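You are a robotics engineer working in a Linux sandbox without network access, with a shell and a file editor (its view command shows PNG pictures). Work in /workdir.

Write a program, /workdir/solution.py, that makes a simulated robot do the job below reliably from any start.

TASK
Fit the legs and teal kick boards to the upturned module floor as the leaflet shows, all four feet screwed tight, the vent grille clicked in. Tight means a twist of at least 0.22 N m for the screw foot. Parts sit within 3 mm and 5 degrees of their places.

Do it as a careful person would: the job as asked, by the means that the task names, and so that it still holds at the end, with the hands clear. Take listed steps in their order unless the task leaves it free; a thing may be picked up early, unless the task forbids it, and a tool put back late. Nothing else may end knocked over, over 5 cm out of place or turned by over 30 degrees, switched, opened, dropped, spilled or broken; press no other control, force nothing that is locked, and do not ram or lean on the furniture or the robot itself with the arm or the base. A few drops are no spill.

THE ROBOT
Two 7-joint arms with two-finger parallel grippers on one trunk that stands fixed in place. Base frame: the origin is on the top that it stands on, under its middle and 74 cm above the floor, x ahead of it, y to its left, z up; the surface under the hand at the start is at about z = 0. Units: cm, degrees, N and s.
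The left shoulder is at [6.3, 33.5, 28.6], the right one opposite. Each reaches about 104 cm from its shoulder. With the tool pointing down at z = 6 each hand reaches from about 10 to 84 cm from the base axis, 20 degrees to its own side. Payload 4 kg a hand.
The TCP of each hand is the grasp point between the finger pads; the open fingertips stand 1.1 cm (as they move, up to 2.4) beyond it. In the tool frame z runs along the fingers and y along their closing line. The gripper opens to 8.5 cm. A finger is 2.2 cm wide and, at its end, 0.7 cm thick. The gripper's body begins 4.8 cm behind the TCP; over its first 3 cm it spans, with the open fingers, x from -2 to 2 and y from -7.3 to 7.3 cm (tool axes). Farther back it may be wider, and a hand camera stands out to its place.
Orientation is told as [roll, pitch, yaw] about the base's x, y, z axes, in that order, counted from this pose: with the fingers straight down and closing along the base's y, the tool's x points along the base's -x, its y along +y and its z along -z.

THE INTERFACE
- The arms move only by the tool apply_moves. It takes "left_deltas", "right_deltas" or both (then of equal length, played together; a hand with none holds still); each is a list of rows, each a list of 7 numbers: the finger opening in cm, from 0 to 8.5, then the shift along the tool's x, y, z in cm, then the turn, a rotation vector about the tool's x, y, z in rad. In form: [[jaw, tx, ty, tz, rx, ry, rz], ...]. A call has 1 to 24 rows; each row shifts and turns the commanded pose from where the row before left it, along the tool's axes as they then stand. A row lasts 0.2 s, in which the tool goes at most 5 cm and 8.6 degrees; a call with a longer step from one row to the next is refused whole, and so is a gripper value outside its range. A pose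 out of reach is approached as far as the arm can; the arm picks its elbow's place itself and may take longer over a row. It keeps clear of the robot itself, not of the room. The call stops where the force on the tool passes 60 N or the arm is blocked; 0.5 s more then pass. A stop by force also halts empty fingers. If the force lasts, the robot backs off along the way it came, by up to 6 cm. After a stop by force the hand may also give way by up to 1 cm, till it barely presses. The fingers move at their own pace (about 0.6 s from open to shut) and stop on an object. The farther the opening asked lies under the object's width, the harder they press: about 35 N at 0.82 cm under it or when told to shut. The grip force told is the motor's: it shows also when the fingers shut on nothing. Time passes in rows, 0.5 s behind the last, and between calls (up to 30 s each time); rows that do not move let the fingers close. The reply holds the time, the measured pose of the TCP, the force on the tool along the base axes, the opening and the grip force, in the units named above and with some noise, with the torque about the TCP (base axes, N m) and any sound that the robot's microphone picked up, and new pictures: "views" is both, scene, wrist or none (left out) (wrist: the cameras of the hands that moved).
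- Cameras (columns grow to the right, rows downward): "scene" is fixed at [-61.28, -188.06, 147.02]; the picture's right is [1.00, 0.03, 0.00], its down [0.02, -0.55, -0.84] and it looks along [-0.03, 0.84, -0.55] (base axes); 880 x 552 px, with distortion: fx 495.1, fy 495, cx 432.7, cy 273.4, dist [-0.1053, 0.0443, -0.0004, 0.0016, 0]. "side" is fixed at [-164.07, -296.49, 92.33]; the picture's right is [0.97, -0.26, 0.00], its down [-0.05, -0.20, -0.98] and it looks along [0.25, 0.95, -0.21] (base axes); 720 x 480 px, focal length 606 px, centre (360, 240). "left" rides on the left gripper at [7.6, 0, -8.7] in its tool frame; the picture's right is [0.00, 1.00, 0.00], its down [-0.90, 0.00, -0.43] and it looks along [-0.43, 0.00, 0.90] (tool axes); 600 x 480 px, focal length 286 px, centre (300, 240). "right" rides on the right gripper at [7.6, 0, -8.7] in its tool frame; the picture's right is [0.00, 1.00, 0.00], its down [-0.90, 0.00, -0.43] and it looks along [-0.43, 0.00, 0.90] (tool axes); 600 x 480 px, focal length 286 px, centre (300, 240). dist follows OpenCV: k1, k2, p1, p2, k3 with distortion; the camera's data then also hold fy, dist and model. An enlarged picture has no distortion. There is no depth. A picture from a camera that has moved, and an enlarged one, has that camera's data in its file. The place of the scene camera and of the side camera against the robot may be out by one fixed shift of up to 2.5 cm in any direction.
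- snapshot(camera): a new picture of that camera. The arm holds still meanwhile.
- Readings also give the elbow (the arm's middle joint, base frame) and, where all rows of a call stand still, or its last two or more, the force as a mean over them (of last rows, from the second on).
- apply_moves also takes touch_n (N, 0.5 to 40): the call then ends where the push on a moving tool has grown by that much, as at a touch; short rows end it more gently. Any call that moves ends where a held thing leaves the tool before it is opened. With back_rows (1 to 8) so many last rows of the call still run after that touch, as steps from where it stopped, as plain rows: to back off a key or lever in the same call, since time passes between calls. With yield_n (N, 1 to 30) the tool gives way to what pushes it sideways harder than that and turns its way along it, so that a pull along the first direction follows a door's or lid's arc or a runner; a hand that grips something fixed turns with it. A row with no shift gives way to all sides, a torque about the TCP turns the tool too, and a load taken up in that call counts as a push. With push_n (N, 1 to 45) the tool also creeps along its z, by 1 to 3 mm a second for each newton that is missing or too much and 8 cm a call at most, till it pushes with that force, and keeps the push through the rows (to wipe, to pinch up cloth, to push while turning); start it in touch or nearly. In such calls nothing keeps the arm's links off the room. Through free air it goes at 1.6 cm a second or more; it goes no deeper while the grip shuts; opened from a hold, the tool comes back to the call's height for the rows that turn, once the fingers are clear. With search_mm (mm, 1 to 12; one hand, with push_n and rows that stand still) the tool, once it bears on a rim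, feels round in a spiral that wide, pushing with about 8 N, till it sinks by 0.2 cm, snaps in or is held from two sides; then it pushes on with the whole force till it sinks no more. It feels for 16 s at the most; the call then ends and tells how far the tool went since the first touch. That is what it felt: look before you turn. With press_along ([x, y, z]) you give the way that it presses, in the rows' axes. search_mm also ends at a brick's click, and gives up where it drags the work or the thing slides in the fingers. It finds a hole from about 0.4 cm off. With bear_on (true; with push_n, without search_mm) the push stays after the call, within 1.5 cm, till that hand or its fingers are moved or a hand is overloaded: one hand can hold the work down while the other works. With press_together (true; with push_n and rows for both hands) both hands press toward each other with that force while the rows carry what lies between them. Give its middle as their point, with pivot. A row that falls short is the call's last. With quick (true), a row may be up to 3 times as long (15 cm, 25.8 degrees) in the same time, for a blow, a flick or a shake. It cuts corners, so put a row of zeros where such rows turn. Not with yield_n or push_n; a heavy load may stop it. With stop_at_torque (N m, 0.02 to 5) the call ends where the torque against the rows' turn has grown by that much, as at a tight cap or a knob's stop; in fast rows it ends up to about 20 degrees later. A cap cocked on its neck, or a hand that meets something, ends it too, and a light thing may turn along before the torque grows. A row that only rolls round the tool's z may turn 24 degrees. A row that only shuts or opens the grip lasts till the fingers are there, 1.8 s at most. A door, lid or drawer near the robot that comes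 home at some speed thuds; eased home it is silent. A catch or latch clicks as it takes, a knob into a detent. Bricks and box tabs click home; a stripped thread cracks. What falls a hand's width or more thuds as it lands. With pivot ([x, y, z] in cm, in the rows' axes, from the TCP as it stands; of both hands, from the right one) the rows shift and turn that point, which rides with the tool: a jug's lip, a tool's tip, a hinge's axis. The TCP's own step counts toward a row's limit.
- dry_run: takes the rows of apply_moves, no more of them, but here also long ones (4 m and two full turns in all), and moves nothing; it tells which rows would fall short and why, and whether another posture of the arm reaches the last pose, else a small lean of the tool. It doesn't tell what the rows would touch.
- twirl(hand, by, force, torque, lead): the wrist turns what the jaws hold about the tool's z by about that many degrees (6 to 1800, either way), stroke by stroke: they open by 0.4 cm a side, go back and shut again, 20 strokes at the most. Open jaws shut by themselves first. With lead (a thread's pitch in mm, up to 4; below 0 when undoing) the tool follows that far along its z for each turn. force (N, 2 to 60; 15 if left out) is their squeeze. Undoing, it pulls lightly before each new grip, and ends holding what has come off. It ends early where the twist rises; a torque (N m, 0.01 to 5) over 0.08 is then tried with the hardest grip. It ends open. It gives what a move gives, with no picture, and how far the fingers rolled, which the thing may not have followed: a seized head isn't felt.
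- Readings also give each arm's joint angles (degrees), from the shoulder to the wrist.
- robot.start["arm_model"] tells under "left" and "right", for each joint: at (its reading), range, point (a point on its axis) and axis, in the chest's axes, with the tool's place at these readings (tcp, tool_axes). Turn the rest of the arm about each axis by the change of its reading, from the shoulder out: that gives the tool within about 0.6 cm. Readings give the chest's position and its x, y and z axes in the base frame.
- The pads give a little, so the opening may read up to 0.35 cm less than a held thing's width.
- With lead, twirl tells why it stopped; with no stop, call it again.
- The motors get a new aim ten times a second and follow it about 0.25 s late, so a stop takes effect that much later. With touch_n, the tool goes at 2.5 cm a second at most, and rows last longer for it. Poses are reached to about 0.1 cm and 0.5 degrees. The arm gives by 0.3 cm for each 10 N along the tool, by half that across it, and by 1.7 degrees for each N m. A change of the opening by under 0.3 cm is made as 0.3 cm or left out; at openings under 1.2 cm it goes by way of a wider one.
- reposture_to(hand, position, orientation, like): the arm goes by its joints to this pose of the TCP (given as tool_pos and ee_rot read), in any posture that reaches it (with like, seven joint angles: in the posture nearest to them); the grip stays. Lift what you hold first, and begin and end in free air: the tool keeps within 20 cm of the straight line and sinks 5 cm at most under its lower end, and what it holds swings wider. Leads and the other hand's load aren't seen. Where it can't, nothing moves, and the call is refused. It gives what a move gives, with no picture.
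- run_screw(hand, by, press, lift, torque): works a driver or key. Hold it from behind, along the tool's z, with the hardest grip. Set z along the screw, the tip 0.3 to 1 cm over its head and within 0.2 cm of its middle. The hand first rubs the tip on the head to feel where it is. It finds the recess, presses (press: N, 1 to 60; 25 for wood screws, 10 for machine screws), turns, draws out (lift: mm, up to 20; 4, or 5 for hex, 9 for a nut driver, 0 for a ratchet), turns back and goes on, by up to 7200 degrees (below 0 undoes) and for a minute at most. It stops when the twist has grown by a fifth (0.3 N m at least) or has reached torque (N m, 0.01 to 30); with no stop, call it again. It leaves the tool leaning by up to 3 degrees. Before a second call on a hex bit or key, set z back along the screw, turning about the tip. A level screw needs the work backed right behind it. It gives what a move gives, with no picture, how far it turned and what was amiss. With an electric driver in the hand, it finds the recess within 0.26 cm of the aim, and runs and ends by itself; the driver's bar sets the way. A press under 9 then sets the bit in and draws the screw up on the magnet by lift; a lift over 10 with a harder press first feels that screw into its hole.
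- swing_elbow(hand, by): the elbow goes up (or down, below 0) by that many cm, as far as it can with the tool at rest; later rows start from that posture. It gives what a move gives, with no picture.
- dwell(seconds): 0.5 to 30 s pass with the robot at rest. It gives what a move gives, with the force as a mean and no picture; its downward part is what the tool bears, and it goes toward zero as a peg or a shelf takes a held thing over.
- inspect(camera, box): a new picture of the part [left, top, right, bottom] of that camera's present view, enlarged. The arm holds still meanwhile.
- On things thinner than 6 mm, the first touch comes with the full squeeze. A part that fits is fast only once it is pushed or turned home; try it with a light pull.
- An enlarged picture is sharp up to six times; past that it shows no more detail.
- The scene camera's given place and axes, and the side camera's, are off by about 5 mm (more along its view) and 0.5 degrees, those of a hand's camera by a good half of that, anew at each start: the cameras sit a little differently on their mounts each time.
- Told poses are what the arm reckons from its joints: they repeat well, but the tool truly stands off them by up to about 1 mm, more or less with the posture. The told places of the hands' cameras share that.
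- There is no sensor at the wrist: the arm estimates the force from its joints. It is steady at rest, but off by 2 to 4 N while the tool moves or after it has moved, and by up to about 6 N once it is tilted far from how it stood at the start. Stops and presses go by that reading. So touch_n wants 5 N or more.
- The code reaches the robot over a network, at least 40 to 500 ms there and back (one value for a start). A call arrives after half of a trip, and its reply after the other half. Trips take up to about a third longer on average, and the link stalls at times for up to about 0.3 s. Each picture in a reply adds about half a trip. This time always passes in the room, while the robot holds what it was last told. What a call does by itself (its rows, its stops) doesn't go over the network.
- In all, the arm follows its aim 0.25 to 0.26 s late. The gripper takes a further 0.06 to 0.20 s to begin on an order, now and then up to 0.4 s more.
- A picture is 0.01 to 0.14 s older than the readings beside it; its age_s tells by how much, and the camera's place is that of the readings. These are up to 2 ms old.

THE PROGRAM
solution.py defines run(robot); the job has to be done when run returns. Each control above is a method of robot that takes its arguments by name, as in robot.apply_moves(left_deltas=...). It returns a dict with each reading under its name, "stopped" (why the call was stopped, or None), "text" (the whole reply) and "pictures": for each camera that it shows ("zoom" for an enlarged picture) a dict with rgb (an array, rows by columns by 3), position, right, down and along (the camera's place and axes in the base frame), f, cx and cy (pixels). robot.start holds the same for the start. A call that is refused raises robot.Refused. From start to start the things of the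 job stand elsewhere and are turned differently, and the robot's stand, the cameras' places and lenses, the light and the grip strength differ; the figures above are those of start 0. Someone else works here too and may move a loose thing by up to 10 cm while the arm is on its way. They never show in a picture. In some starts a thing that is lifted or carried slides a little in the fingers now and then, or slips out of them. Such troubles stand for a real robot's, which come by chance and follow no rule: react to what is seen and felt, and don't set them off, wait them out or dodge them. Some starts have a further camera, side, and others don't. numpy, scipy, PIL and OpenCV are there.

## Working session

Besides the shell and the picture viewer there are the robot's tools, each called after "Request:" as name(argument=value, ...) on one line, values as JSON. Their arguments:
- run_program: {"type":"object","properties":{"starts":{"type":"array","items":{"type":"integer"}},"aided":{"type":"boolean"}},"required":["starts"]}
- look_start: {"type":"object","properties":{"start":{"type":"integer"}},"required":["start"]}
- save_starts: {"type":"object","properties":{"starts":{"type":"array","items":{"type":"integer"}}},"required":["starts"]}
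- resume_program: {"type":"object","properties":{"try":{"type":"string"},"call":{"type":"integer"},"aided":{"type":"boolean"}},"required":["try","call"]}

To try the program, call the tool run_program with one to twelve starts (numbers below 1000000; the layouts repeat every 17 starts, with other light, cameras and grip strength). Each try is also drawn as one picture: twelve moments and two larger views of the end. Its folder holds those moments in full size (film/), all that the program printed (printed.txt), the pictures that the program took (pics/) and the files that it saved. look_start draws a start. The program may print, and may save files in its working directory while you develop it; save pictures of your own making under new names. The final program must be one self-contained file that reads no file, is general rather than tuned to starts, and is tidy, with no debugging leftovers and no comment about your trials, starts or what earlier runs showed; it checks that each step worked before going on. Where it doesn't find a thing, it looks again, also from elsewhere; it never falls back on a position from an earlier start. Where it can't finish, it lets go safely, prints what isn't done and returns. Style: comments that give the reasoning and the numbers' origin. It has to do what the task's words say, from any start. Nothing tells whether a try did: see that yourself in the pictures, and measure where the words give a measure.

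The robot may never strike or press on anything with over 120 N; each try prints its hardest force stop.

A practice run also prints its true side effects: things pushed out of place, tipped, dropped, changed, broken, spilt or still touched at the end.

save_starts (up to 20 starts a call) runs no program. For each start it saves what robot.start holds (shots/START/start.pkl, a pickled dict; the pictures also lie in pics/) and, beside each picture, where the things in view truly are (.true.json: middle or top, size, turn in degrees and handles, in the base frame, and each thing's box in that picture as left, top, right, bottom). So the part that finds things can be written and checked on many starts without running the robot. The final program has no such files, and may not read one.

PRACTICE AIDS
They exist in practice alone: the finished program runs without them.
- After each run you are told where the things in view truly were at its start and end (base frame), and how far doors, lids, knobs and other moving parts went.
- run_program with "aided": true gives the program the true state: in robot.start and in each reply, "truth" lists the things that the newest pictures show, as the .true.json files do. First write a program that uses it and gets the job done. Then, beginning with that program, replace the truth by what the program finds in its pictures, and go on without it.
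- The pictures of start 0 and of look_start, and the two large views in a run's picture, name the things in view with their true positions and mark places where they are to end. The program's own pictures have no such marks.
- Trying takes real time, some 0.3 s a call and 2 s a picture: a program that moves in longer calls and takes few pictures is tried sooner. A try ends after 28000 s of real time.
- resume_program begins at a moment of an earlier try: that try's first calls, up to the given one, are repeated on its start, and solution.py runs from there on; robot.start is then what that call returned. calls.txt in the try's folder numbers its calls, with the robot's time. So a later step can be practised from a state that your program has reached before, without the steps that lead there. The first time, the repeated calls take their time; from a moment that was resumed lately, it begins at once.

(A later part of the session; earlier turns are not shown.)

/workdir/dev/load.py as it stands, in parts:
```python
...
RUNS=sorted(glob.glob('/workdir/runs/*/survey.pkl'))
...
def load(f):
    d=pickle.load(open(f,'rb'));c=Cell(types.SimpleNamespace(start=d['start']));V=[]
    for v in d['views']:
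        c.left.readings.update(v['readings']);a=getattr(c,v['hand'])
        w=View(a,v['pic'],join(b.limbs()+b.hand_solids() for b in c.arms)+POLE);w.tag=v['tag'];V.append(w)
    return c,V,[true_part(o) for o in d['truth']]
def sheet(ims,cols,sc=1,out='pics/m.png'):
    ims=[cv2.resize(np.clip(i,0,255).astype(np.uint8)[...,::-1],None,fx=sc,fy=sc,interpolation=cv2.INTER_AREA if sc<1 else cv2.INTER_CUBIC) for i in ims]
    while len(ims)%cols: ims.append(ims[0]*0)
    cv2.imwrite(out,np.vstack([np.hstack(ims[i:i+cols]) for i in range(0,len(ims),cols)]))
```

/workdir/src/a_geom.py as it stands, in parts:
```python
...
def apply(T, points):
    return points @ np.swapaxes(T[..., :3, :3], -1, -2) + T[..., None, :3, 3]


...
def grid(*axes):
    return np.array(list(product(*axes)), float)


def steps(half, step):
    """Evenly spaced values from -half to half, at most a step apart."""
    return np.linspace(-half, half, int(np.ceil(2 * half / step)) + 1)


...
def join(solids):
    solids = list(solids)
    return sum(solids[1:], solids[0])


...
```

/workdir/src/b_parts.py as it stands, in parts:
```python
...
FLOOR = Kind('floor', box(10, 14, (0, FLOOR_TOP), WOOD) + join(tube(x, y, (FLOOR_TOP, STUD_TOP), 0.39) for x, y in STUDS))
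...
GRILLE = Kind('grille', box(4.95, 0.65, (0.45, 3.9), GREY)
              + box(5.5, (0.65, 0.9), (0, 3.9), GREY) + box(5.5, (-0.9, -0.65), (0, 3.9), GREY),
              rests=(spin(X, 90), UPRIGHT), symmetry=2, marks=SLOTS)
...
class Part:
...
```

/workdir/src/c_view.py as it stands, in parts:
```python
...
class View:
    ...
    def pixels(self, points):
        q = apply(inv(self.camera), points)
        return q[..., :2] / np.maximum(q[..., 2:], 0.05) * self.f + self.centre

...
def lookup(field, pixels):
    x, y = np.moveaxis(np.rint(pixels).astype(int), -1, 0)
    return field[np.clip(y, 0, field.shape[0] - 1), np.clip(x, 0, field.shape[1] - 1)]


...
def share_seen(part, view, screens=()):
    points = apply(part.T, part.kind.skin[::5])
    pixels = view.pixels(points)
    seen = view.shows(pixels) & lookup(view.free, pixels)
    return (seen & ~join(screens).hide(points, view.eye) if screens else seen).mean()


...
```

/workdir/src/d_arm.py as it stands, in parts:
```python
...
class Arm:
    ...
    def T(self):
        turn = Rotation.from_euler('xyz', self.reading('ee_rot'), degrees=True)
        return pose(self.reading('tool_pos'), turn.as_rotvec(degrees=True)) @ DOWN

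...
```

```bash
cd /workdir; cat dev/load.py; cat dev/t.py; cat dev/s3.py; cat summ.py; cat dev/sm.py; cat dev/s2.py; ls runs/018_start102 runs/018_start102/* | head -60
```

```text
import pickle,types,glob,sys,time,os
exec(''.join(open(f).read() for f in sorted(glob.glob('/workdir/src/*.py'))))
np.set_printoptions(precision=2,suppress=True,linewidth=170)
RUNS=sorted(glob.glob('/workdir/runs/*/survey.pkl'))
def true_part(o):
    n=o['name'];c=np.array(o['centre'],float);R=spin(Z,o['yaw'])
    if n.endswith('leg'): return Part(LEG,pose(c-2.8*Z))
    if n.endswith('foot'): return Part(FOOT,pose(c-1.1*Z))
    if n.startswith('short'): return Part(SHORT,pose(c)@R@pose((0,-2.5,-2.9)))
    if n.startswith('long'): return Part(LONG,pose(c)@R@pose((0,-2.3,-2.9)))
    if n.endswith('grille'): return Part(GRILLE,pose(c)@R@spin(X,o['tilt'])@pose((0,0,-1.95)))
    if n.endswith('floor'): return Part(FLOOR,pose(c*[1,1,0])@R@spin(Z,90))
    if n.endswith('leaflet'): return Part(LEAFLET,pose(c*[1,1,0])@R@spin(Z,90))
def load(f):
    d=pickle.load(open(f,'rb'));c=Cell(types.SimpleNamespace(start=d['start']));V=[]
    for v in d['views']:
        c.left.readings.update(v['readings']);a=getattr(c,v['hand'])
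        w=View(a,v['pic'],join(b.limbs()+b.hand_solids() for b in c.arms)+POLE);w.tag=v['tag'];V.append(w)
    return c,V,[true_part(o) for o in d['truth']]
def sheet(ims,cols,sc=1,out='pics/m.png'):
    ims=[cv2.resize(np.clip(i,0,255).astype(np.uint8)[...,::-1],None,fx=sc,fy=sc,interpolation=cv2.INTER_AREA if sc<1 else cv2.INTER_CUBIC) for i in ims]
    while len(ims)%cols: ims.append(ims[0]*0)
    cv2.imwrite(out,np.vstack([np.hstack(ims[i:i+cols]) for i in range(0,len(ims),cols)]))

import pickle,time
np.set_printoptions(precision=1,suppress=True,linewidth=170)
def run(robot):
    c=Cell(robot);L,R=c.arms;V=[];seen={}
    def note(r):
        for o in r.get('truth') or []: seen[(o['name'],round(o['centre'][0]/2),round(o['centre'][1]/2))]=o
    note(robot.start)
    def look(a,tag):
        r=a.play([UPRIGHT],views='wrist');note(r)
        V.append(dict(tag=tag,hand=a.name,pic=r['pictures'][a.name],readings={k:v for k,v in a.readings.items() if k.startswith(('left','right'))}))
    def go(a,T,tag):
        t=time.time()
        try: c.travel(a,T)
        except Setback as e: print('!!',tag,e,T[:3,3],a.joints(T))
        print(tag,a.name[0],a.readings['time'],'%.1f'%(time.time()-t),np.array(gap(a.T,T)),a.posture(),a.reading('joint angles'),file=open('log.txt','a'))
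        if tag: look(a,tag)
    for a in c.arms: a.line(pose((32-a.T[2,3])*Z)@a.T)
    go(R,tool_at(30,-40,32,90),'first');go(L,tool_at(30,18,32,270),'first')
    by=lambda n:[o for o in seen.values() if o['name'].endswith(n)]
    f=by('floor')[0]['centre'];c.floor=Part(FLOOR,pose((f[0],f[1],0)));fy=f[1]
    c.park(L)
    for y,z,yaw in((-47,30,90),(-20,30,90),(0,22,90),(0,19,180),(0,22,270),(-6,30,270),(-33,30,270)):
        go(R,tool_at(32,fy+y,z,yaw),'low' if z<25 else 'high')
    o=by('leaflet')[0];c.leaflet=Part(LEAFLET,pose((*o['centre'][:2],0),(o['yaw']+90)*Z))
    g=by('grille')[0]
    for side in(90,-90):
        h=g['yaw']+side;d=np.array([np.cos(np.radians(h)),np.sin(np.radians(h))])
        opts=[tool_at(*(np.array(g['centre'][:2])-d*b),z,h+dh,l) for z in (13,17) for l in (0,15,30) for b in (5,8) for dh in (0,25,-25)]
        ob=c.obstacles(R);opts=[T for T in opts if R.strain(T)<.7 and c.room(R,T[None],ob,8.5)>1.5]
        if opts: go(R,opts[0],'side%d'%side)
        else: print('no side',side)
    c.park(R)
    for y,z,yaw in((42,30,270),(14,30,270),(0,22,270),(0,19,180),(0,22,90),(23,30,90)):
        go(L,tool_at(32,fy+y,z,yaw),'low' if z<25 else 'high')
    pickle.dump(dict(views=V,truth=list(seen.values()),start={k:v for k,v in robot.start.items() if k not in('pictures','truth')}),open('survey.pkl','wb'))
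exec(open('dev/load.py').read())
for f in RUNS:
    if len(sys.argv)>1 and not any(f.endswith('start%s/survey.pkl'%a) for a in sys.argv[1:]): continue
    c,V,P=load(f);tf=[p for p in P if p.kind is FLOOR][0];c.floor=fl=Part(FLOOR,tf.T);c.leaflet=[p for p in P if p.kind is LEAFLET][0]
    W=[v for v in V if v.tag in('low','high','first')]
    m=fit([fl],W,(1,1,0,0,0,1),calibrate=True);t=time.time();log=[]
    DEBUG=lambda p,*a:log.append((p,a))
    c.discover(W);out=''
    for p in c.loose:
        q=min(P,key=lambda q:norm(q.middle-p.middle));a=[a for r,a in log if r is p][0]
        ang=min(gap(p.T@S,q.T)[1] for S in p.kind.symmetry)
        out+=' %s%s %.0f/%.0f/%.0f'%(p.kind.name[:2],'' if q.kind is p.kind else '!!',100*norm(q.middle-p.middle),ang*10,a[-1]*100)
    rej=sorted([(round(a[-1],2),p.kind.name[:2]) for p,a in log if p not in c.loose])[::-1][:4]
    print(f.split('/')[-2][9:],'%.0fs'%(time.time()-t),len(log),'MISSING',[k.name for k in c.missing()],out,[(float(a),b) for a,b in rej])
    if len(sys.argv)>1:
        for p,a in log: print(p.kind.name,p.middle,turn_of(p.T).round(),np.array(a),p in c.loose)
import pickle,json
for s in range(17):
    d=pickle.load(open(f'shots/{s}/start.pkl','rb'))
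    print('---',s,d['left_tool_pos'],d['right_tool_pos'], d['pictures']['scene']['position'].round(), list(d['pictures']))
    seen={}
    for c in d['pictures']:
        t=json.load(open(f'shots/{s}/pics/000_{c}.true.json'))
        for o in t['things']:
            seen[(o['name'],tuple(o['centre']))]=o
    by={}
    for k in sorted(seen):
        o=seen[k]
        n=o['name']
        if n in('plinth leg','screw foot'):
            by.setdefault(n,[]).append(f"({o['centre'][0]},{o['centre'][1]}{'' if o['tilt']==0 else ' T%s'%o['tilt']})")
        else: by.setdefault(n,[]).append(f"({o['centre'][0]},{o['centre'][1]},{o['centre'][2]} y{o['yaw']:.0f} t{o['tilt']})")
    print('  '+'; '.join(f"{n.split()[0] if 'kick' in n else n.split()[-1]} "+''.join(v) for n,v in by.items()))
import sys,pickle,cv2,numpy as np
d=pickle.load(open(sys.argv[1]+'/survey.pkl','rb'));sc=float(sys.argv[2]);cols=int(sys.argv[3]);ims=[]
for k,v in enumerate(d['views']):
    i=cv2.resize(v['pic']['rgb'][...,::-1].copy(),None,fx=sc,fy=sc,interpolation=cv2.INTER_AREA);cv2.putText(i,'%d %s %s'%(k,v['hand'][0],v['tag']),(3,13),0,.45,(0,255,255),1);ims.append(i)
while len(ims)%cols: ims.append(ims[0]*0)
cv2.imwrite('pics/m.png',np.vstack([np.hstack(ims[i:i+cols]) for i in range(0,len(ims),cols)]))
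exec(open('dev/load.py').read())
for f in RUNS:
    t=time.time();c,V,P=load(f);t1=time.time()
    tf=[p for p in P if p.kind is FLOOR][0];tl=[p for p in P if p.kind is LEAFLET][0]
    fl=find_floor(V[:2]);t2=time.time()
    if fl is None: print(f,'NO FLOOR');fl=Part(FLOOR,tf.T)
    e0=fl.T[:2,3]-tf.T[:2,3]
    W=[v for v in V if v.tag in('low','high')]
    fit([fl],[v for v in V if v.tag=='low'],(1,1,0,0,0,3))
    m=fit([fl],W,(1,1,0,0,0,1),calibrate=True);t3=time.time()
    lf=find_leaflet(fl,W);t4=time.time()
    print(f.split('/')[-2],'e0',e0,'e',fl.T[:2,3]-tf.T[:2,3],'%.2f m %.2f'%(turn_of(fl.T)[2],m),*[np.r_[a.mount[:3,3],turn_of(a.mount)] for a in c.arms],'leaf',lf and np.r_[lf.T[:2,3]-tl.T[:2,3],turn_of(inv(tl.T)@lf.T)[2]].round(1),np.diff([t,t1,t2,t3,t4]).round(1))
runs/018_start102/calls.txt
runs/018_start102/film.png
runs/018_start102/log.txt
runs/018_start102/printed.txt
runs/018_start102/solution.py
runs/018_start102/survey.pkl

runs/018_start102:
calls.txt
film
film.png
log.txt
pics
printed.txt
solution.py
survey.pkl

runs/018_start102/film:
00_0s.png
01_5s.png
02_12s.png
03_17s.png
04_24s.png
05_32s.png
06_46s.png
07_52s.png
08_57s.png
09_64s.png
10_71s.png
11_72s.png

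runs/018_start102/pics:
000_left.json
000_left.png
000_right.json
000_right.png
000_scene.json
000_scene.png
000_side.json
000_side.png
005_right.json
005_right.png
009_left.json
009_left.png
013_right.json
013_right.png
015_right.json
015_right.png
018_right.json
018_right.png
020_right.json
020_right.png
023_right.json
023_right.png
025_right.json
025_right.png
027_right.json
027_right.png
030_right.json
030_right.png
```

View /workdir/start0/pics/000_scene.png

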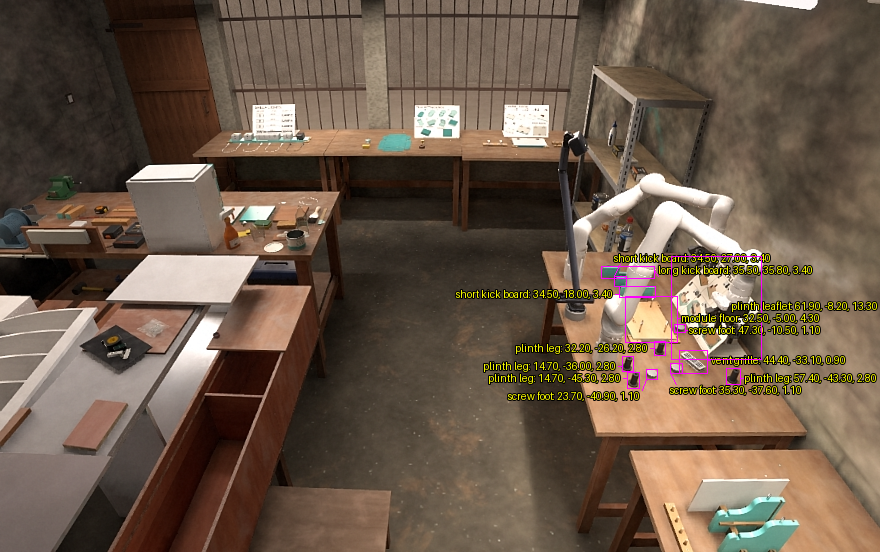

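```bash
cd /workdir; python summ.py; python dev/sm.py runs/018_start108 0.55 4
```

```text
--- 0 [54.34, -1.17, 28.1] [41.22, -48.31, 29.53] [ -61. -188.  147.] ['scene', 'right', 'left', 'side']
  long (35.5,35.8,3.4 y0 t0); floor (32.5,-5.0,4.3 y-90 t0); leaflet (61.9,-8.2,13.3 y-90 t0); leg (14.7,-45.3)(14.7,-36.0)(32.2,-26.2)(57.4,-43.3); foot (23.7,-40.9)(35.3,-37.6)(47.3,-10.5); short (34.5,18.0,3.4 y0 t0)(34.5,27.0,3.4 y0 t0); grille (44.4,-33.1,0.9 y115 t90)
--- 1 [56.13, 39.42, 26.44] [45.17, -8.49, 34.05] [ 45. -62. 140.] ['scene', 'right', 'left', 'side']
  long (35.9,63.8,2.9 y-167 t0); floor (32.5,15.0,4.3 y-90 t0); leaflet (62.4,9.3,13.3 y-90 t0); leg (25.5,-6.4)(29.5,-18.8)(32.0,-27.2)(40.7,-3.8); foot (10.6,-19.5)(13.4,-6.3)(23.6,-34.9)(47.2,-21.2); short (34.5,38.0,3.4 y0 t0)(34.5,47.0,3.4 y0 t0); grille (40.4,-18.1,2.0 y-82 t0)
--- 2 [42.51, 33.92, 31.27] [45.61, -5.88, 28.21] [ -63. -218.  114.] ['scene', 'right', 'left', 'side']
  long (35.5,65.8,3.4 y0 t0); floor (32.5,25.0,4.3 y-90 t0); leaflet (62.4,21.0,13.3 y-90 t0); leg (26.8,2.4)(29.5,-15.1)(41.7,1.7)(53.1,-17.7); foot (10.4,-8.8)(11.5,13.4)(47.7,23.7)(49.0,2.0); short (34.5,48.0,3.4 y0 t0)(34.5,57.0,3.4 y0 t0); grille (47.9,-9.3,0.9 y8 t90)
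--- 3 [45.2, 8.66, 28.83] [50.75, -42.83, 30.63] [-130.  168.  121.] ['scene', 'right', 'left', 'side']
  long (35.5,35.8,3.4 y0 t0); floor (32.5,-5.0,4.3 y-90 t0); leaflet (59.3,-9.3,13.3 y-91 t0); leg (4.7,-19.6)(14.0,-24.7)(35.2,-23.8); foot (33.0,-38.3)(44.8,-30.9)(50.1,-47.8); short (34.5,18.0,3.4 y0 t0)(34.5,27.0,3.4 y0 t0); grille (32.9,-51.2,0.9 y25 t90)
--- 4 [58.22, 4.94, 24.56] [52.19, -49.82, 27.65] [-194. -289.   78.] ['scene', 'right', 'left', 'side']
  long (42.9,42.1,2.9 y-22 t0); floor (32.5,-5.0,4.3 y-90 t0); leaflet (62.7,-12.4,13.3 y-90 t0); leg (19.3,-41.2)(21.0,-49.5)(26.5,-32.9)(36.4,-24.2); foot (13.6,-13.7)(37.5,-35.0)(44.3,-27.6)(46.5,-8.1); short (34.5,18.0,3.4 y0 t0)(34.5,27.0,3.4 y0 t0); grille (33.0,-46.8,0.9 y140 t90)
--- 5 [37.49, -3.02, 25.67] [42.45, -46.71, 28.38] [ -75. -147.  150.] ['scene', 'right', 'left', 'side']
  long (27.9,36.4,2.9 y177 t0); floor (32.5,-5.0,4.3 y-90 t0); leaflet (62.5,-9.2,13.3 y-91 t0); leg (17.3,-39.5)(34.8,-50.6)(39.0,-39.1)(43.4,-30.3); foot (12.3,-3.4)(36.8,-23.0)(47.2,-16.1)(53.3,-49.4); short (34.5,18.0,3.4 y0 t0)(34.5,27.0,3.4 y0 t0); grille (6.1,-20.4,0.9 y59 t90)
--- 6 [37.59, 2.09, 26.72] [42.04, -34.47, 26.12] [-115. -143.  142.] ['scene', 'right', 'left', 'side']
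  long (34.5,45.8,2.9 y-6 t0); floor (32.5,-5.0,4.3 y-90 t0); leaflet (60.7,0.1,13.3 y-88 t0); leg (17.2,-14.2)(30.7,-28.2)(37.6,-45.7)(46.2,-18.7); foot (23.3,-31.1)(25.3,-43.3)(43.8,-34.7); short (34.5,18.0,3.4 y0 t0)(47.3,31.5,2.9 y-23 t0); grille (40.6,-25.7,0.9 y25 t90)
--- 7 [45.84, 42.78, 30.11] [37.58, -1.88, 27.02] [-150. -201.  156.] ['scene', 'right', 'left', 'side']
  long (35.5,55.8,3.4 y0 t0); floor (32.5,15.0,4.3 y-90 t0); leaflet (62.4,11.0,13.3 y-90 t0); leg (7.2,-11.7)(17.4,-32.1)(38.1,-15.0)(53.0,-18.6); foot (16.4,-6.3)(18.6,4.2)(36.5,-27.5); short (34.5,38.0,3.4 y0 t0)(34.5,47.0,3.4 y0 t0); grille (46.5,-6.7,0.9 y86 t90)
--- 8 [54.33, 2.37, 28.76] [51.71, -48.29, 26.28] [ -41. -176.   90.] ['scene', 'right', 'left', 'side']
  long (41.9,31.8,2.9 y175 t0); floor (32.5,-10.0,4.3 y-90 t0); leaflet (60.2,-9.6,13.3 y-90 t0); leg (18.3,-43.7)(26.1,-45.6)(31.0,-31.6)(36.9,-45.7); foot (23.4,-56.7)(42.5,-30.3)(43.6,-40.1)(53.1,-38.0); short (34.5,13.0,3.4 y0 t0)(34.5,22.0,3.4 y0 t0); grille (17.5,-35.1,0.9 y1 t90)
--- 9 [37.4, -4.09, 27.07] [39.95, -48.28, 29.23] [ -31. -176.   64.] ['scene', 'right', 'left', 'side']
  long (41.8,38.1,2.9 y-173 t0); floor (32.5,-5.0,4.3 y-90 t0); leaflet (62.4,-9.0,13.3 y-90 t0); leg (17.2,-20.7)(27.9,-52.0)(45.2,-52.2)(46.0,-30.6); foot (19.1,-38.2)(30.7,-29.5)(44.0,-23.6)(47.8,-13.3); short (34.5,18.0,3.4 y0 t0)(34.5,27.0,3.4 y0 t0); grille (44.1,-42.6,2.0 y-114 t0)
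--- 10 [45.35, -7.62, 34.97] [45.99, -59.22, 30.98] [ -74. -184.  155.] ['scene', 'right', 'left', 'side']
  long (35.5,35.8,3.4 y0 t0); floor (32.5,-5.0,4.3 y-90 t0); leaflet (62.4,-9.0,13.3 y-90 t0); leg (2.8,-20.5)(21.6,-42.3)(45.9,-43.7)(46.6,-27.8); foot (25.9,-29.5)(37.6,-54.6)(46.7,2.2)(47.2,-16.4); short (34.5,18.0,3.4 y0 t0)(34.5,27.0,3.4 y0 t0); grille (38.5,-35.2,0.9 y80 t90)
--- 11 [45.32, 8.17, 33.43] [49.73, -47.87, 30.74] [-159. -200.  101.] ['scene', 'right', 'left', 'side']
  long (41.6,36.5,2.9 y-174 t0); floor (32.5,-5.0,4.3 y-90 t0); leaflet (60.1,-2.7,13.3 y-92 t0); leg (16.1,-34.0)(30.5,-28.4)(37.7,-32.7)(58.0,-37.9); foot (15.3,-19.9)(35.7,-41.8)(47.1,-52.4)(48.2,-43.3); short (34.5,18.0,3.4 y0 t0)(34.5,27.0,3.4 y0 t0); grille (22.6,-40.5,0.9 y179 t90)
--- 12 [53.76, -7.93, 29.97] [47.8, -45.65, 30.12] [ -53. -147.  152.] ['scene', 'right', 'left', 'side']
  long (22.6,45.2,2.9 y-12 t0); floor (32.5,-5.0,4.3 y-90 t0); leaflet (58.0,-3.6,13.3 y-95 t0); leg (15.7,-35.5)(20.3,-26.4)(33.1,-56.9)(60.7,-33.0); foot (23.9,-39.4)(25.7,-47.5)(33.3,-33.1)(41.1,-28.0); short (34.5,18.0,3.4 y0 t0)(34.5,27.0,3.4 y0 t0); grille (45.6,-43.0,0.9 y-16 t90)
--- 13 [42.3, 45.84, 32.09] [45.16, 8.75, 28.0] [-211.  144.  125.] ['scene', 'right', 'left', 'side']
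  long (35.5,65.8,3.4 y0 t0); floor (32.5,25.0,4.3 y-90 t0); leaflet (61.9,21.8,13.3 y-88 t0); leg (14.7,-21.0)(23.1,4.7)(39.4,0.8)(54.3,-5.1); foot (8.6,10.4)(13.9,18.5)(24.9,-4.0)(45.0,-8.9); short (34.5,48.0,3.4 y0 t0)(34.5,57.0,3.4 y0 t0); grille (46.7,-19.2,0.9 y-116 t90)
--- 14 [37.6, -1.64, 27.39] [44.37, -44.27, 25.88] [-131. -247.  104.] ['scene', 'right', 'left', 'side']
  long (35.5,35.8,3.4 y0 t0); floor (32.5,-5.0,4.3 y-90 t0); leaflet (62.4,-9.0,13.3 y-90 t0); leg (8.0,-13.1)(15.9,-27.2)(36.8,-27.5)(39.9,-36.1); foot (18.7,-41.2)(28.3,-29.8)(28.7,-40.0)(44.6,-23.7); short (34.5,18.0,3.4 y0 t0)(34.5,27.0,3.4 y0 t0); grille (33.7,-52.7,0.9 y-156 t90)
--- 15 [53.55, -8.94, 25.22] [20.79, -78.15, 25.42] [ -89. -332.   78.] ['scene', 'right', 'left', 'side']
  long (43.2,15.3,2.9 y177 t0); floor (32.5,-25.0,4.3 y-90 t0); leaflet (62.4,-29.0,13.3 y-90 t0); leg (31.9,-54.2)(35.9,-70.7)(36.5,-45.3)(43.7,-54.6); foot (21.6,-53.1)(23.6,-62.0)(36.2,-61.7)(47.7,-37.6); short (21.2,-0.4,2.9 y-112 t0)(43.8,0.9,2.9 y-96 t0); grille (6.8,-54.9,0.9 y84 t90)
--- 16 [43.84, 13.85, 26.19] [47.85, -25.76, 25.33] [-128. -248.   88.] ['scene', 'right', 'left', 'side']
  long (31.8,47.1,2.9 y-24 t0); floor (32.5,-5.0,4.3 y-90 t0); leaflet (62.4,-9.0,13.3 y-90 t0); leg (11.3,-13.2)(20.1,-32.0)(25.0,-24.5)(49.0,-42.4); foot (23.1,-43.8)(32.7,-39.2)(47.4,-10.8)(47.4,2.4); short (34.5,18.0,3.4 y0 t0)(34.5,27.0,3.4 y0 t0); grille (40.8,-37.1,0.9 y71 t90)
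```

View /workdir/pics/m.png

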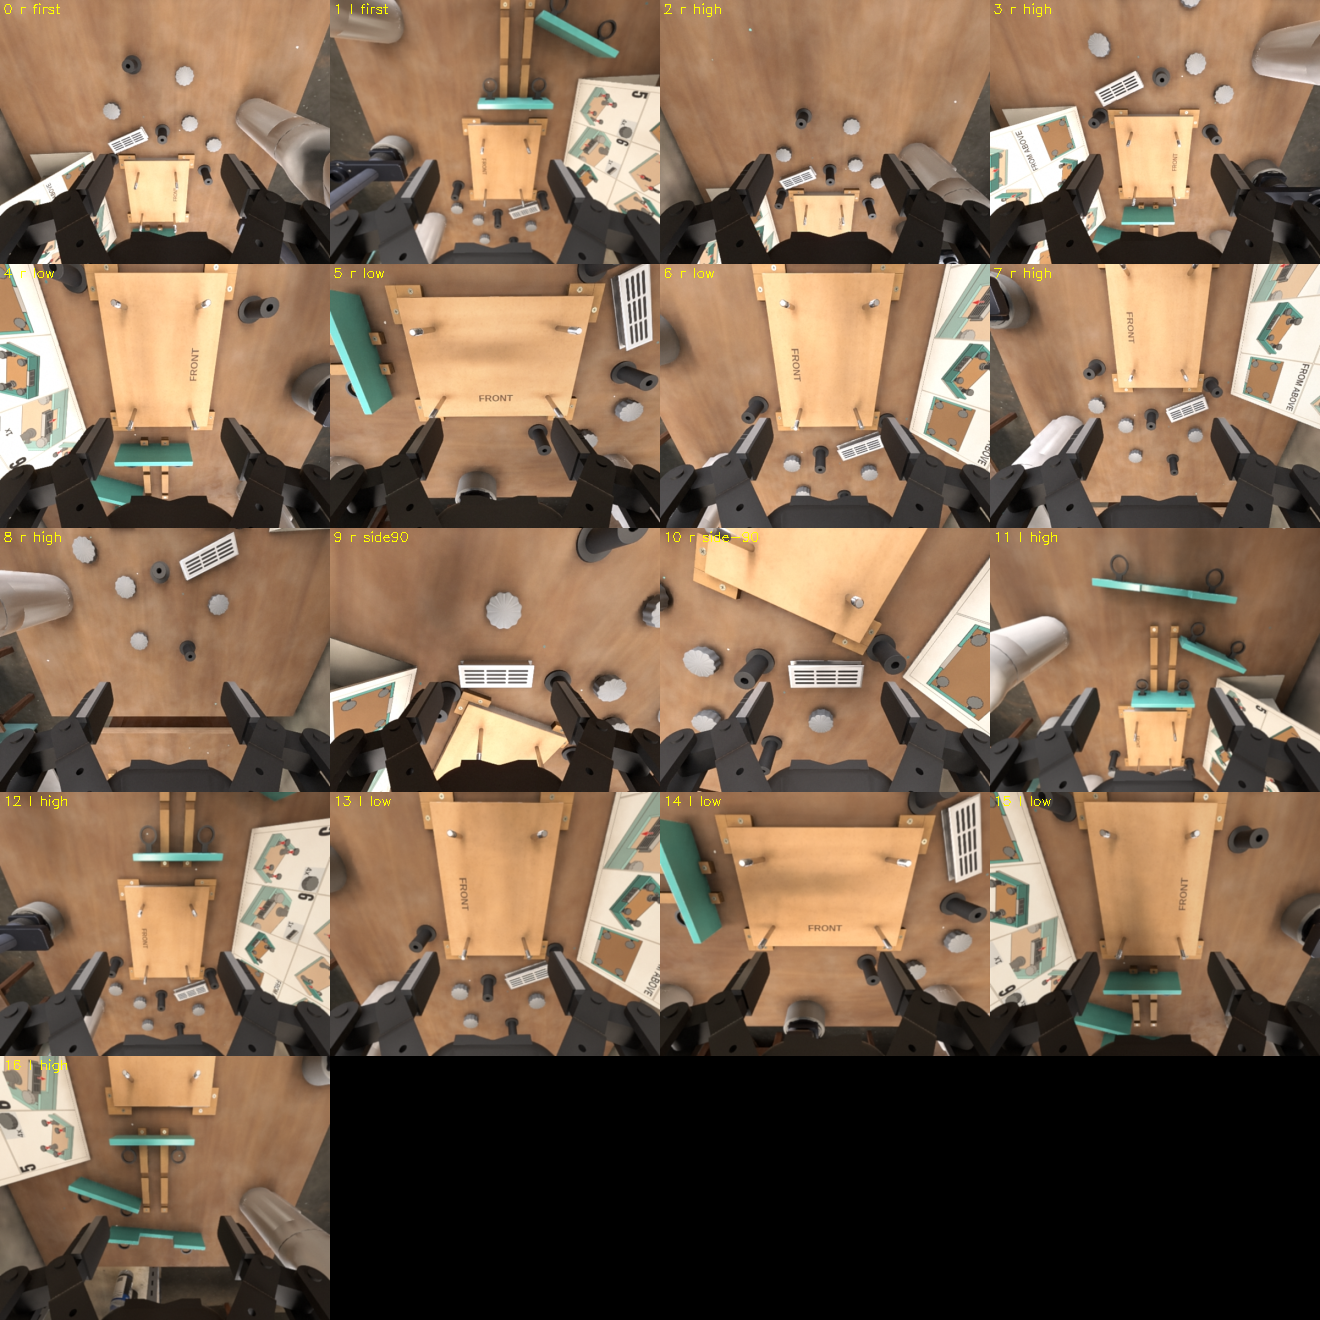

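```bash
cd /workdir; cat > dev/g1.py <<'EOF'
exec(open('dev/load.py').read())
rows=[]
for f in RUNS:
    c,V,P=load(f);tf=[p for p in P if p.kind is FLOOR][0];c.floor=fl=Part(FLOOR,tf.T)
    W=[v for v in V if v.tag in('low','high','first')]
    fit([fl],W,(1,1,0,0,0,1),calibrate=True)
    g=[p for p in P if p.kind is GRILLE][0]
    if abs(g.T[2,2])>.5: continue
    S=[v for v in V if v.tag.startswith('side')]
    ims=[]
    for v in (S+S)[:2]:
        p=Part(GRILLE,g.T.copy());m=fit([p],[v],(.5,.5,0,0,0,3))
        e=apply(inv(p.T),v.eye[None])[0];z=3.9 if e[2]>2 else 0
        up=np.sign(e[1])
        pts=np.array([[(x,y*up,z) for x in np.linspace(-6,6,300)] for y in np.linspace(1.6,-1.6,80)])
        im=cv2.remap(v.image,np.float32(v.pixels(apply(p.T,pts))),None,cv2.INTER_LINEAR)
        im=np.ascontiguousarray(im);cv2.putText(im,'%s %s %.0f'%(f.split('/')[-2][9:],'flush' if z else 'chan',np.degrees(np.arctan2(abs(e[2]-z),abs(e[1])))),(2,10),0,.4,(255,255,0),1)
        ims.append((z,im))
    rows+=[i for z,i in sorted(ims,key=lambda t:t[0])]
sheet(rows,4)
EOF
python dev/g1.py
```

```text
(no output)
```

View /workdir/pics/m.png

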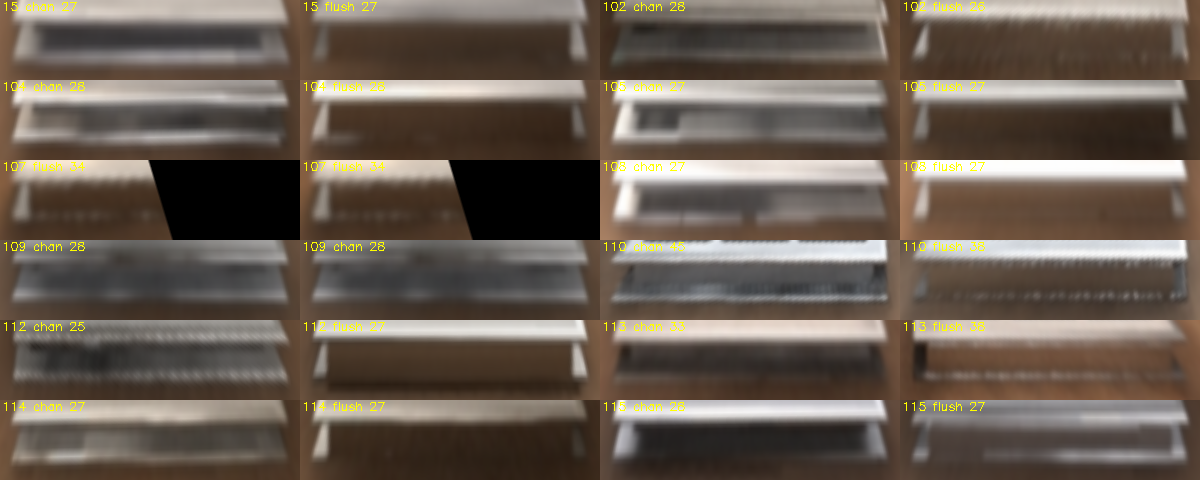

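```bash
cd /workdir; cat > dev/g2.py <<'EOF'
exec(open('dev/load.py').read())
for f in RUNS:
    c,V,P=load(f);tf=[p for p in P if p.kind is FLOOR][0];c.floor=fl=Part(FLOOR,tf.T)
    W=[v for v in V if v.tag in('low','high','first')]
    fit([fl],W,(1,1,0,0,0,1),calibrate=True)
    g=[p for p in P if p.kind is GRILLE][0]
    if abs(g.T[2,2])>.5: continue
    out=[]
    for v in V:
        p=Part(GRILLE,g.T.copy())
        if share_seen(p,v,[q.solids for q in P if q is not g])<.95: continue
        m=fit([p],[v],(.5,.5,0,0,0,3))
        e=apply(inv(p.T),v.eye[None])[0];z=3.9 if e[2]>2 else 0
        up=np.sign(e[1])
        px=norm(np.diff(v.pixels(apply(p.T,np.array([(0,.9,z),(0,-.9,z)]))),axis=0))
        if px<6 or 0<e[2]<3.9: continue
        def warm(pts):
            col=lookup(v.image,v.pixels(apply(p.T,pts)))+6
            return np.median(np.log(col[:,0]/col[:,2]))
        a=warm(grid(steps(4,.3),np.linspace(-.45,.3,4)*up,[z]));b=warm(grid(steps(4,.3),[-.9*up],z+np.sign(e[2]-2)*np.linspace(.3,.7,3)))
        out.append('%s%s %.0fpx %.2f/%.2f'%('F' if z else 'C','*' if v.tag.startswith('side') else '',px,a,b))
    print(f.split('/')[-2][9:],' | '.join(sorted(out)))
EOF
python dev/g2.py
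```

```text
15 C* 10px 0.02/0.54 | F 10px 0.49/0.54 | F 9px 0.49/0.54 | F* 10px 0.49/0.54
102 C 7px 0.14/0.54 | C* 10px 0.11/0.57 | F 11px 0.24/0.48 | F 11px 0.33/0.55 | F* 10px 0.45/0.56
104 C 7px 0.06/0.56 | C* 10px 0.10/0.55 | F 7px 0.57/0.62 | F* 10px 0.59/0.62
105 C 8px 0.09/0.49 | C* 10px 0.05/0.52 | F* 10px 0.52/0.54
107 F 12px 0.49/0.52 | F 12px 0.50/0.64 | F 8px 0.52/0.64 | F 9px 0.59/0.61
108 C 15px 0.10/0.56 | C 15px 0.16/0.61 | C 8px 0.15/0.52 | C 8px 0.16/0.53 | C* 10px 0.08/0.55 | F 7px 0.56/0.58 | F* 10px 0.50/0.58
109 C 7px 0.01/0.42 | C 8px 0.03/0.41 | C 8px 0.07/0.42 | C* 10px -0.01/0.45
110 C 8px 0.00/0.36 | C* 17px -0.02/0.38 | F* 13px 0.36/0.36
112 C 6px 0.12/0.47 | C 7px 0.09/0.51 | C* 10px 0.06/0.51 | F* 10px 0.56/0.52
113 C* 11px 0.19/0.58 | F 8px 0.45/0.58 | F* 17px 0.55/0.63
114 C* 10px 0.16/0.60 | F* 10px 0.60/0.61
115 C* 10px 0.10/0.42 | F 6px 0.10/0.41 | F 8px 0.15/0.40 | F* 10px 0.17/0.43
```

```bash
cd /workdir; ls runs/014_start0 runs/015_start0 runs/016_start0 runs/015_start0/pics; cat runs/015_start0/printed.txt | cut -c1-260 | head -50; grep -l twirl runs/*/calls.txt
```

```text
runs/014_start0:
calls.txt
film
film.png
pics
printed.txt
solution.py
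v_left_01.pkl
v_left_02.pkl
v_left_03.pkl
v_right_01.pkl
v_right_02.pkl
v_right_03.pkl
v_right_04.pkl
v_right_05.pkl
v_right_06.pkl

runs/015_start0:
calls.txt
film
film.png
pics
printed.txt
solution.py
v_left_01.pkl
v_left_02.pkl
v_left_03.pkl
v_left_04.pkl
v_left_05.pkl
v_left_06.pkl
v_right_01.pkl

runs/015_start0/pics:
202_right.json
202_right.png
210_left.json
210_left.png
215_left.json
215_left.png
216_right.json
216_right.png
222_left.json
222_left.png
232_left.json
232_left.png
236_left.json
236_left.png
239_left.json
239_left.png

runs/016_start0:
calls.txt
film
film.png
pics
printed.txt
solution.py
v_left_01.pkl
v_left_02.pkl
v_left_03.pkl
v_left_04.pkl
70.0 (180, 0, 0, -1) [39.7 -3.6 26. ] [90.4   0.17 29.8 ] [35.7 -2.  27.7] [ 0.  0. -0.]
refused dev 2.9 sink 0.1 it found no way there; nothing moved
refused dev 3.7 sink 0.2 it found no way there; nothing moved
jump dev 34.3 sink 7.6 dq 1.1 None
giver r 385.6 [39.72, -3.59, 26.02] [90.5, 0.1, 29.7] F [0.4, -2.9, 0.1] M [0.21, 0.06, -0.07] w 3.88 34.1 q4,7 [96.9 59.7]  
[{'name': 'vent grille', 'centre': [36.0, -1.9, 26.0], 'size': [11.0, 1.8, 3.9], 'yaw': 179.0, 'tilt': 1, 'foot_top_z': [24.0, 28.1]}]
jump dev 5.7 sink 0.0 dq 1.7 None
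near l 390.2 [35.63, -1.97, 32.68] [-0.2, 0.0, -0.3] F [0.8, 0.7, -0.1] M [0.0, 0.22, 0.05] w 3.99 0.0 q4,7 [ 77.7 131. ]  
on l 394.4 [35.69, -2.03, 27.67] [-0.1, 0.1, 0.2] F [-0.6, 0.5, 0.2] M [-0.06, -0.12, -0.11] w 3.99 0.0 q4,7 [ 84.6 130.3]  
took l 396.2 [35.65, -2.02, 27.67] [-0.1, 0.1, 0.1] F [-2.2, 1.5, 0.4] M [-0.04, -0.1, -0.19] w 1.79 34.6 q4,7 [ 84.6 130.4]  
gave r 397.9 [39.69, -3.57, 25.99] [90.3, 0.2, 29.9] F [0.6, -3.7, 0.9] M [0.14, 0.02, -0.11] w 6.0 0.0 q4,7 [96.8 59.4]  
away r 399.2 [42.68, -8.91, 25.96] [90.2, 0.2, 29.9] F [0.1, -3.1, 1.1] M [0.02, 0.03, -0.02] w 6.0 0.1 q4,7 [90.3 56.7]  
{'name': 'vent grille', 'centre': [36.0, -2.1, 26.0], 'size': [11.0, 1.8, 3.9], 'yaw': 180.0, 'tilt': 0, 'foot_top_z': [24.0, 28.0]}
[-0.3  -0.06  1.68]
jump dev 38.4 sink 0.7 dq 0.7 None
jump dev 0.9 sink -0.0 dq 0.5 None
[{'name': 'vent grille', 'centre': [23.2, -5.0, 10.0], 'size': [11.0, 1.8, 3.9], 'yaw': -90.0, 'tilt': 0, 'foot_top_z': [8.0, 12.0]}]
e[0.25, 0, 0] l 425.5 [23.38, -5.35, 9.32] [0.0, -0.1, 89.9] F [-0.8, 0.1, 0.8] M [-0.23, 0.07, 0.21] w 1.79 35.2 q4,7 [108.6  24.3]  
[0.24 0.   1.99]
e[0, 0.3, 0] l 429.8 [23.18, -5.21, 9.71] [-0.3, -0.4, 90.0] F [0.1, -1.8, 8.2] M [0.16, -0.02, 0.32] w 1.79 34.9 q4,7 [108.6  23.2]  
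[0.04 0.14 2.38]
touch l 434.4 [23.2, -5.34, 9.5] [0.2, 0.0, 90.0] F [0.0, 0.0, 0.1] M [-0.21, -0.05, 0.13] w 1.79 35.0 q4,7 [108.7  23.7] stopped in row 7 (left hand): the force on the tool changed by as much 
[0.06 0.01 2.17]
push l 437.7 [23.19, -5.38, 9.48] [-0.4, -0.1, 90.0] F [-1.2, 4.3, 17.9] M [-0.02, 0.02, 0.16] w 1.79 35.0 q4,7 [108.8  22.9]  
[ 0.05 -0.03  2.15] time: 437.7
left_tool_pos: [23.19, -5.38, 9.48]
left_ee_rot: [-0.4, -0.1, 90.0]
left_force: [-1.2, 4.3, 17.9]
left_moment: [-0.02, 0.02, 0.16]
left_grip_width: 1.79
left_grip_force: 35.0
left_joint angles: [65.2, 31.3, -1.0, 108.8, 1.3, 39.8, 22.9]
left_elbow: [15.6, 13.41, 64.5]
right_tool_pos: [36.0, -45.0, 25.01]
right_ee_rot: [-0.1, 0.1, 120.2]
right_force: [-0.8, -0.2, 0.0]
right_moment: [-0.06, -0.33, 0.11]
right_grip_width: 6.0
right_grip_force: 0.1
right_joint angles: [-22.6, 5.9, -0.6, 111.5, 0.1, 62.4, -37.9]
right_elbow: [9.78, -35.2, 70.4]
left joints allow a turn about the tool's 
push l 439.6 [23.25, -5.44, 9.31] [-0.1, 0.5, 90.1] F [-0.8, 7.5, 29.4] M [-0.31, 0.28, 0.09] w 1.79 34.4 q4,7 [109.2  23.4]  
[ 0.11 -0.09  1.98] time: 439.6
left_tool_pos: [23.25, -5.44, 9.31]
left_ee_rot: [-0.1, 0.5, 90.1]
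left_force: [-0.8, 7.5, 29.4]
left_moment: [-0.31, 0.28, 0.09]
left_grip_width: 1.79
left_grip_force: 34.4
runs/011_start0/calls.txt
runs/012_start0/calls.txt
runs/013_start0/calls.txt
runs/014_start0/calls.txt
runs/015_start0/calls.txt
runs/016_start0/calls.txt
```

```bash
cd /workdir; python - <<'EOF'
import cv2,numpy as np
fs=['210_left','215_left','216_right','232_left']
ims=[cv2.imread(f'runs/015_start0/pics/{f}.png') for f in fs]
cv2.imwrite('pics/m.png',np.vstack([np.hstack(ims[:2]),np.hstack(ims[2:])]))
EOF
cut -c1-420 runs/012_start0/printed.txt | tail -32
```

```text
twirl r 482.2 [38.35, -14.6, 10.27] [0.5, -0.3, 139.9] F [-1.4, -1.5, 0.4] M [0.18, -0.19, -0.01] w 6.0 0.0 q4,7 [117.3 -56. ] the twist at the wrist rose to the torque asked for {'fingers rolled': 1.0, 'strokes': 2}
real 13.029434442520142
{'name': 'screw foot', 'centre': [38.3, -14.6, 8.4], 'size': [4.3, 4.3, 2.1], 'yaw': 117.0, 'tilt': 0, 'foot_top_z': [7.4, 9.5]}
twirl r 495.7 [38.37, -14.59, 10.25] [0.3, -0.4, 138.7] F [-1.3, -0.7, -0.1] M [0.07, -0.18, 0.23] w 6.0 0.0 q4,7 [117.4 -56.9] the twist at the wrist rose to the torque asked for {'fingers rolled': 1.0, 'strokes': 2}
real 12.306970119476318
{'name': 'screw foot', 'centre': [38.3, -14.6, 8.4], 'size': [4.3, 4.3, 2.1], 'yaw': 115.0, 'tilt': 0, 'foot_top_z': [7.4, 9.5]}
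 r 499.2 [38.38, -14.59, 10.24] [0.2, -0.4, 138.4] F [-1.0, -2.8, 0.3] M [0.7, -0.39, -0.17] w 3.99 34.0 q4,7 [117.5 -57.1]  
 r 500.8 [38.36, -14.58, 10.23] [0.1, -0.4, 137.8] F [-0.4, -1.8, -0.9] M [0.62, -0.45, 0.25] w 3.95 34.8 q4,7 [117.6 -57.4]  
115.0
 r 502.3 [38.31, -14.58, 10.23] [0.1, -0.4, 136.7] F [-2.3, -2.0, 1.5] M [0.31, -0.6, 0.29] w 3.95 34.5 q4,7 [117.6 -58.4]  
114.0
 r 503.9 [38.28, -14.57, 10.21] [0.1, -0.4, 135.7] F [-0.7, 0.4, 1.1] M [-0.47, 0.34, 0.51] w 3.95 34.0 q4,7 [117.7 -59.1]  
114.0
 r 505.4 [38.28, -14.56, 10.21] [0.4, -0.5, 134.9] F [-3.7, -0.9, 2.4] M [0.25, -0.03, 0.57] w 3.99 35.0 q4,7 [117.5 -59.9]  
113.0
 r 507.0 [38.36, -14.58, 10.27] [0.3, -0.5, 133.8] F [-0.4, 0.5, 0.6] M [-0.24, -0.18, 0.16] w 6.0 0.1 q4,7 [117.4 -60.7]  
```

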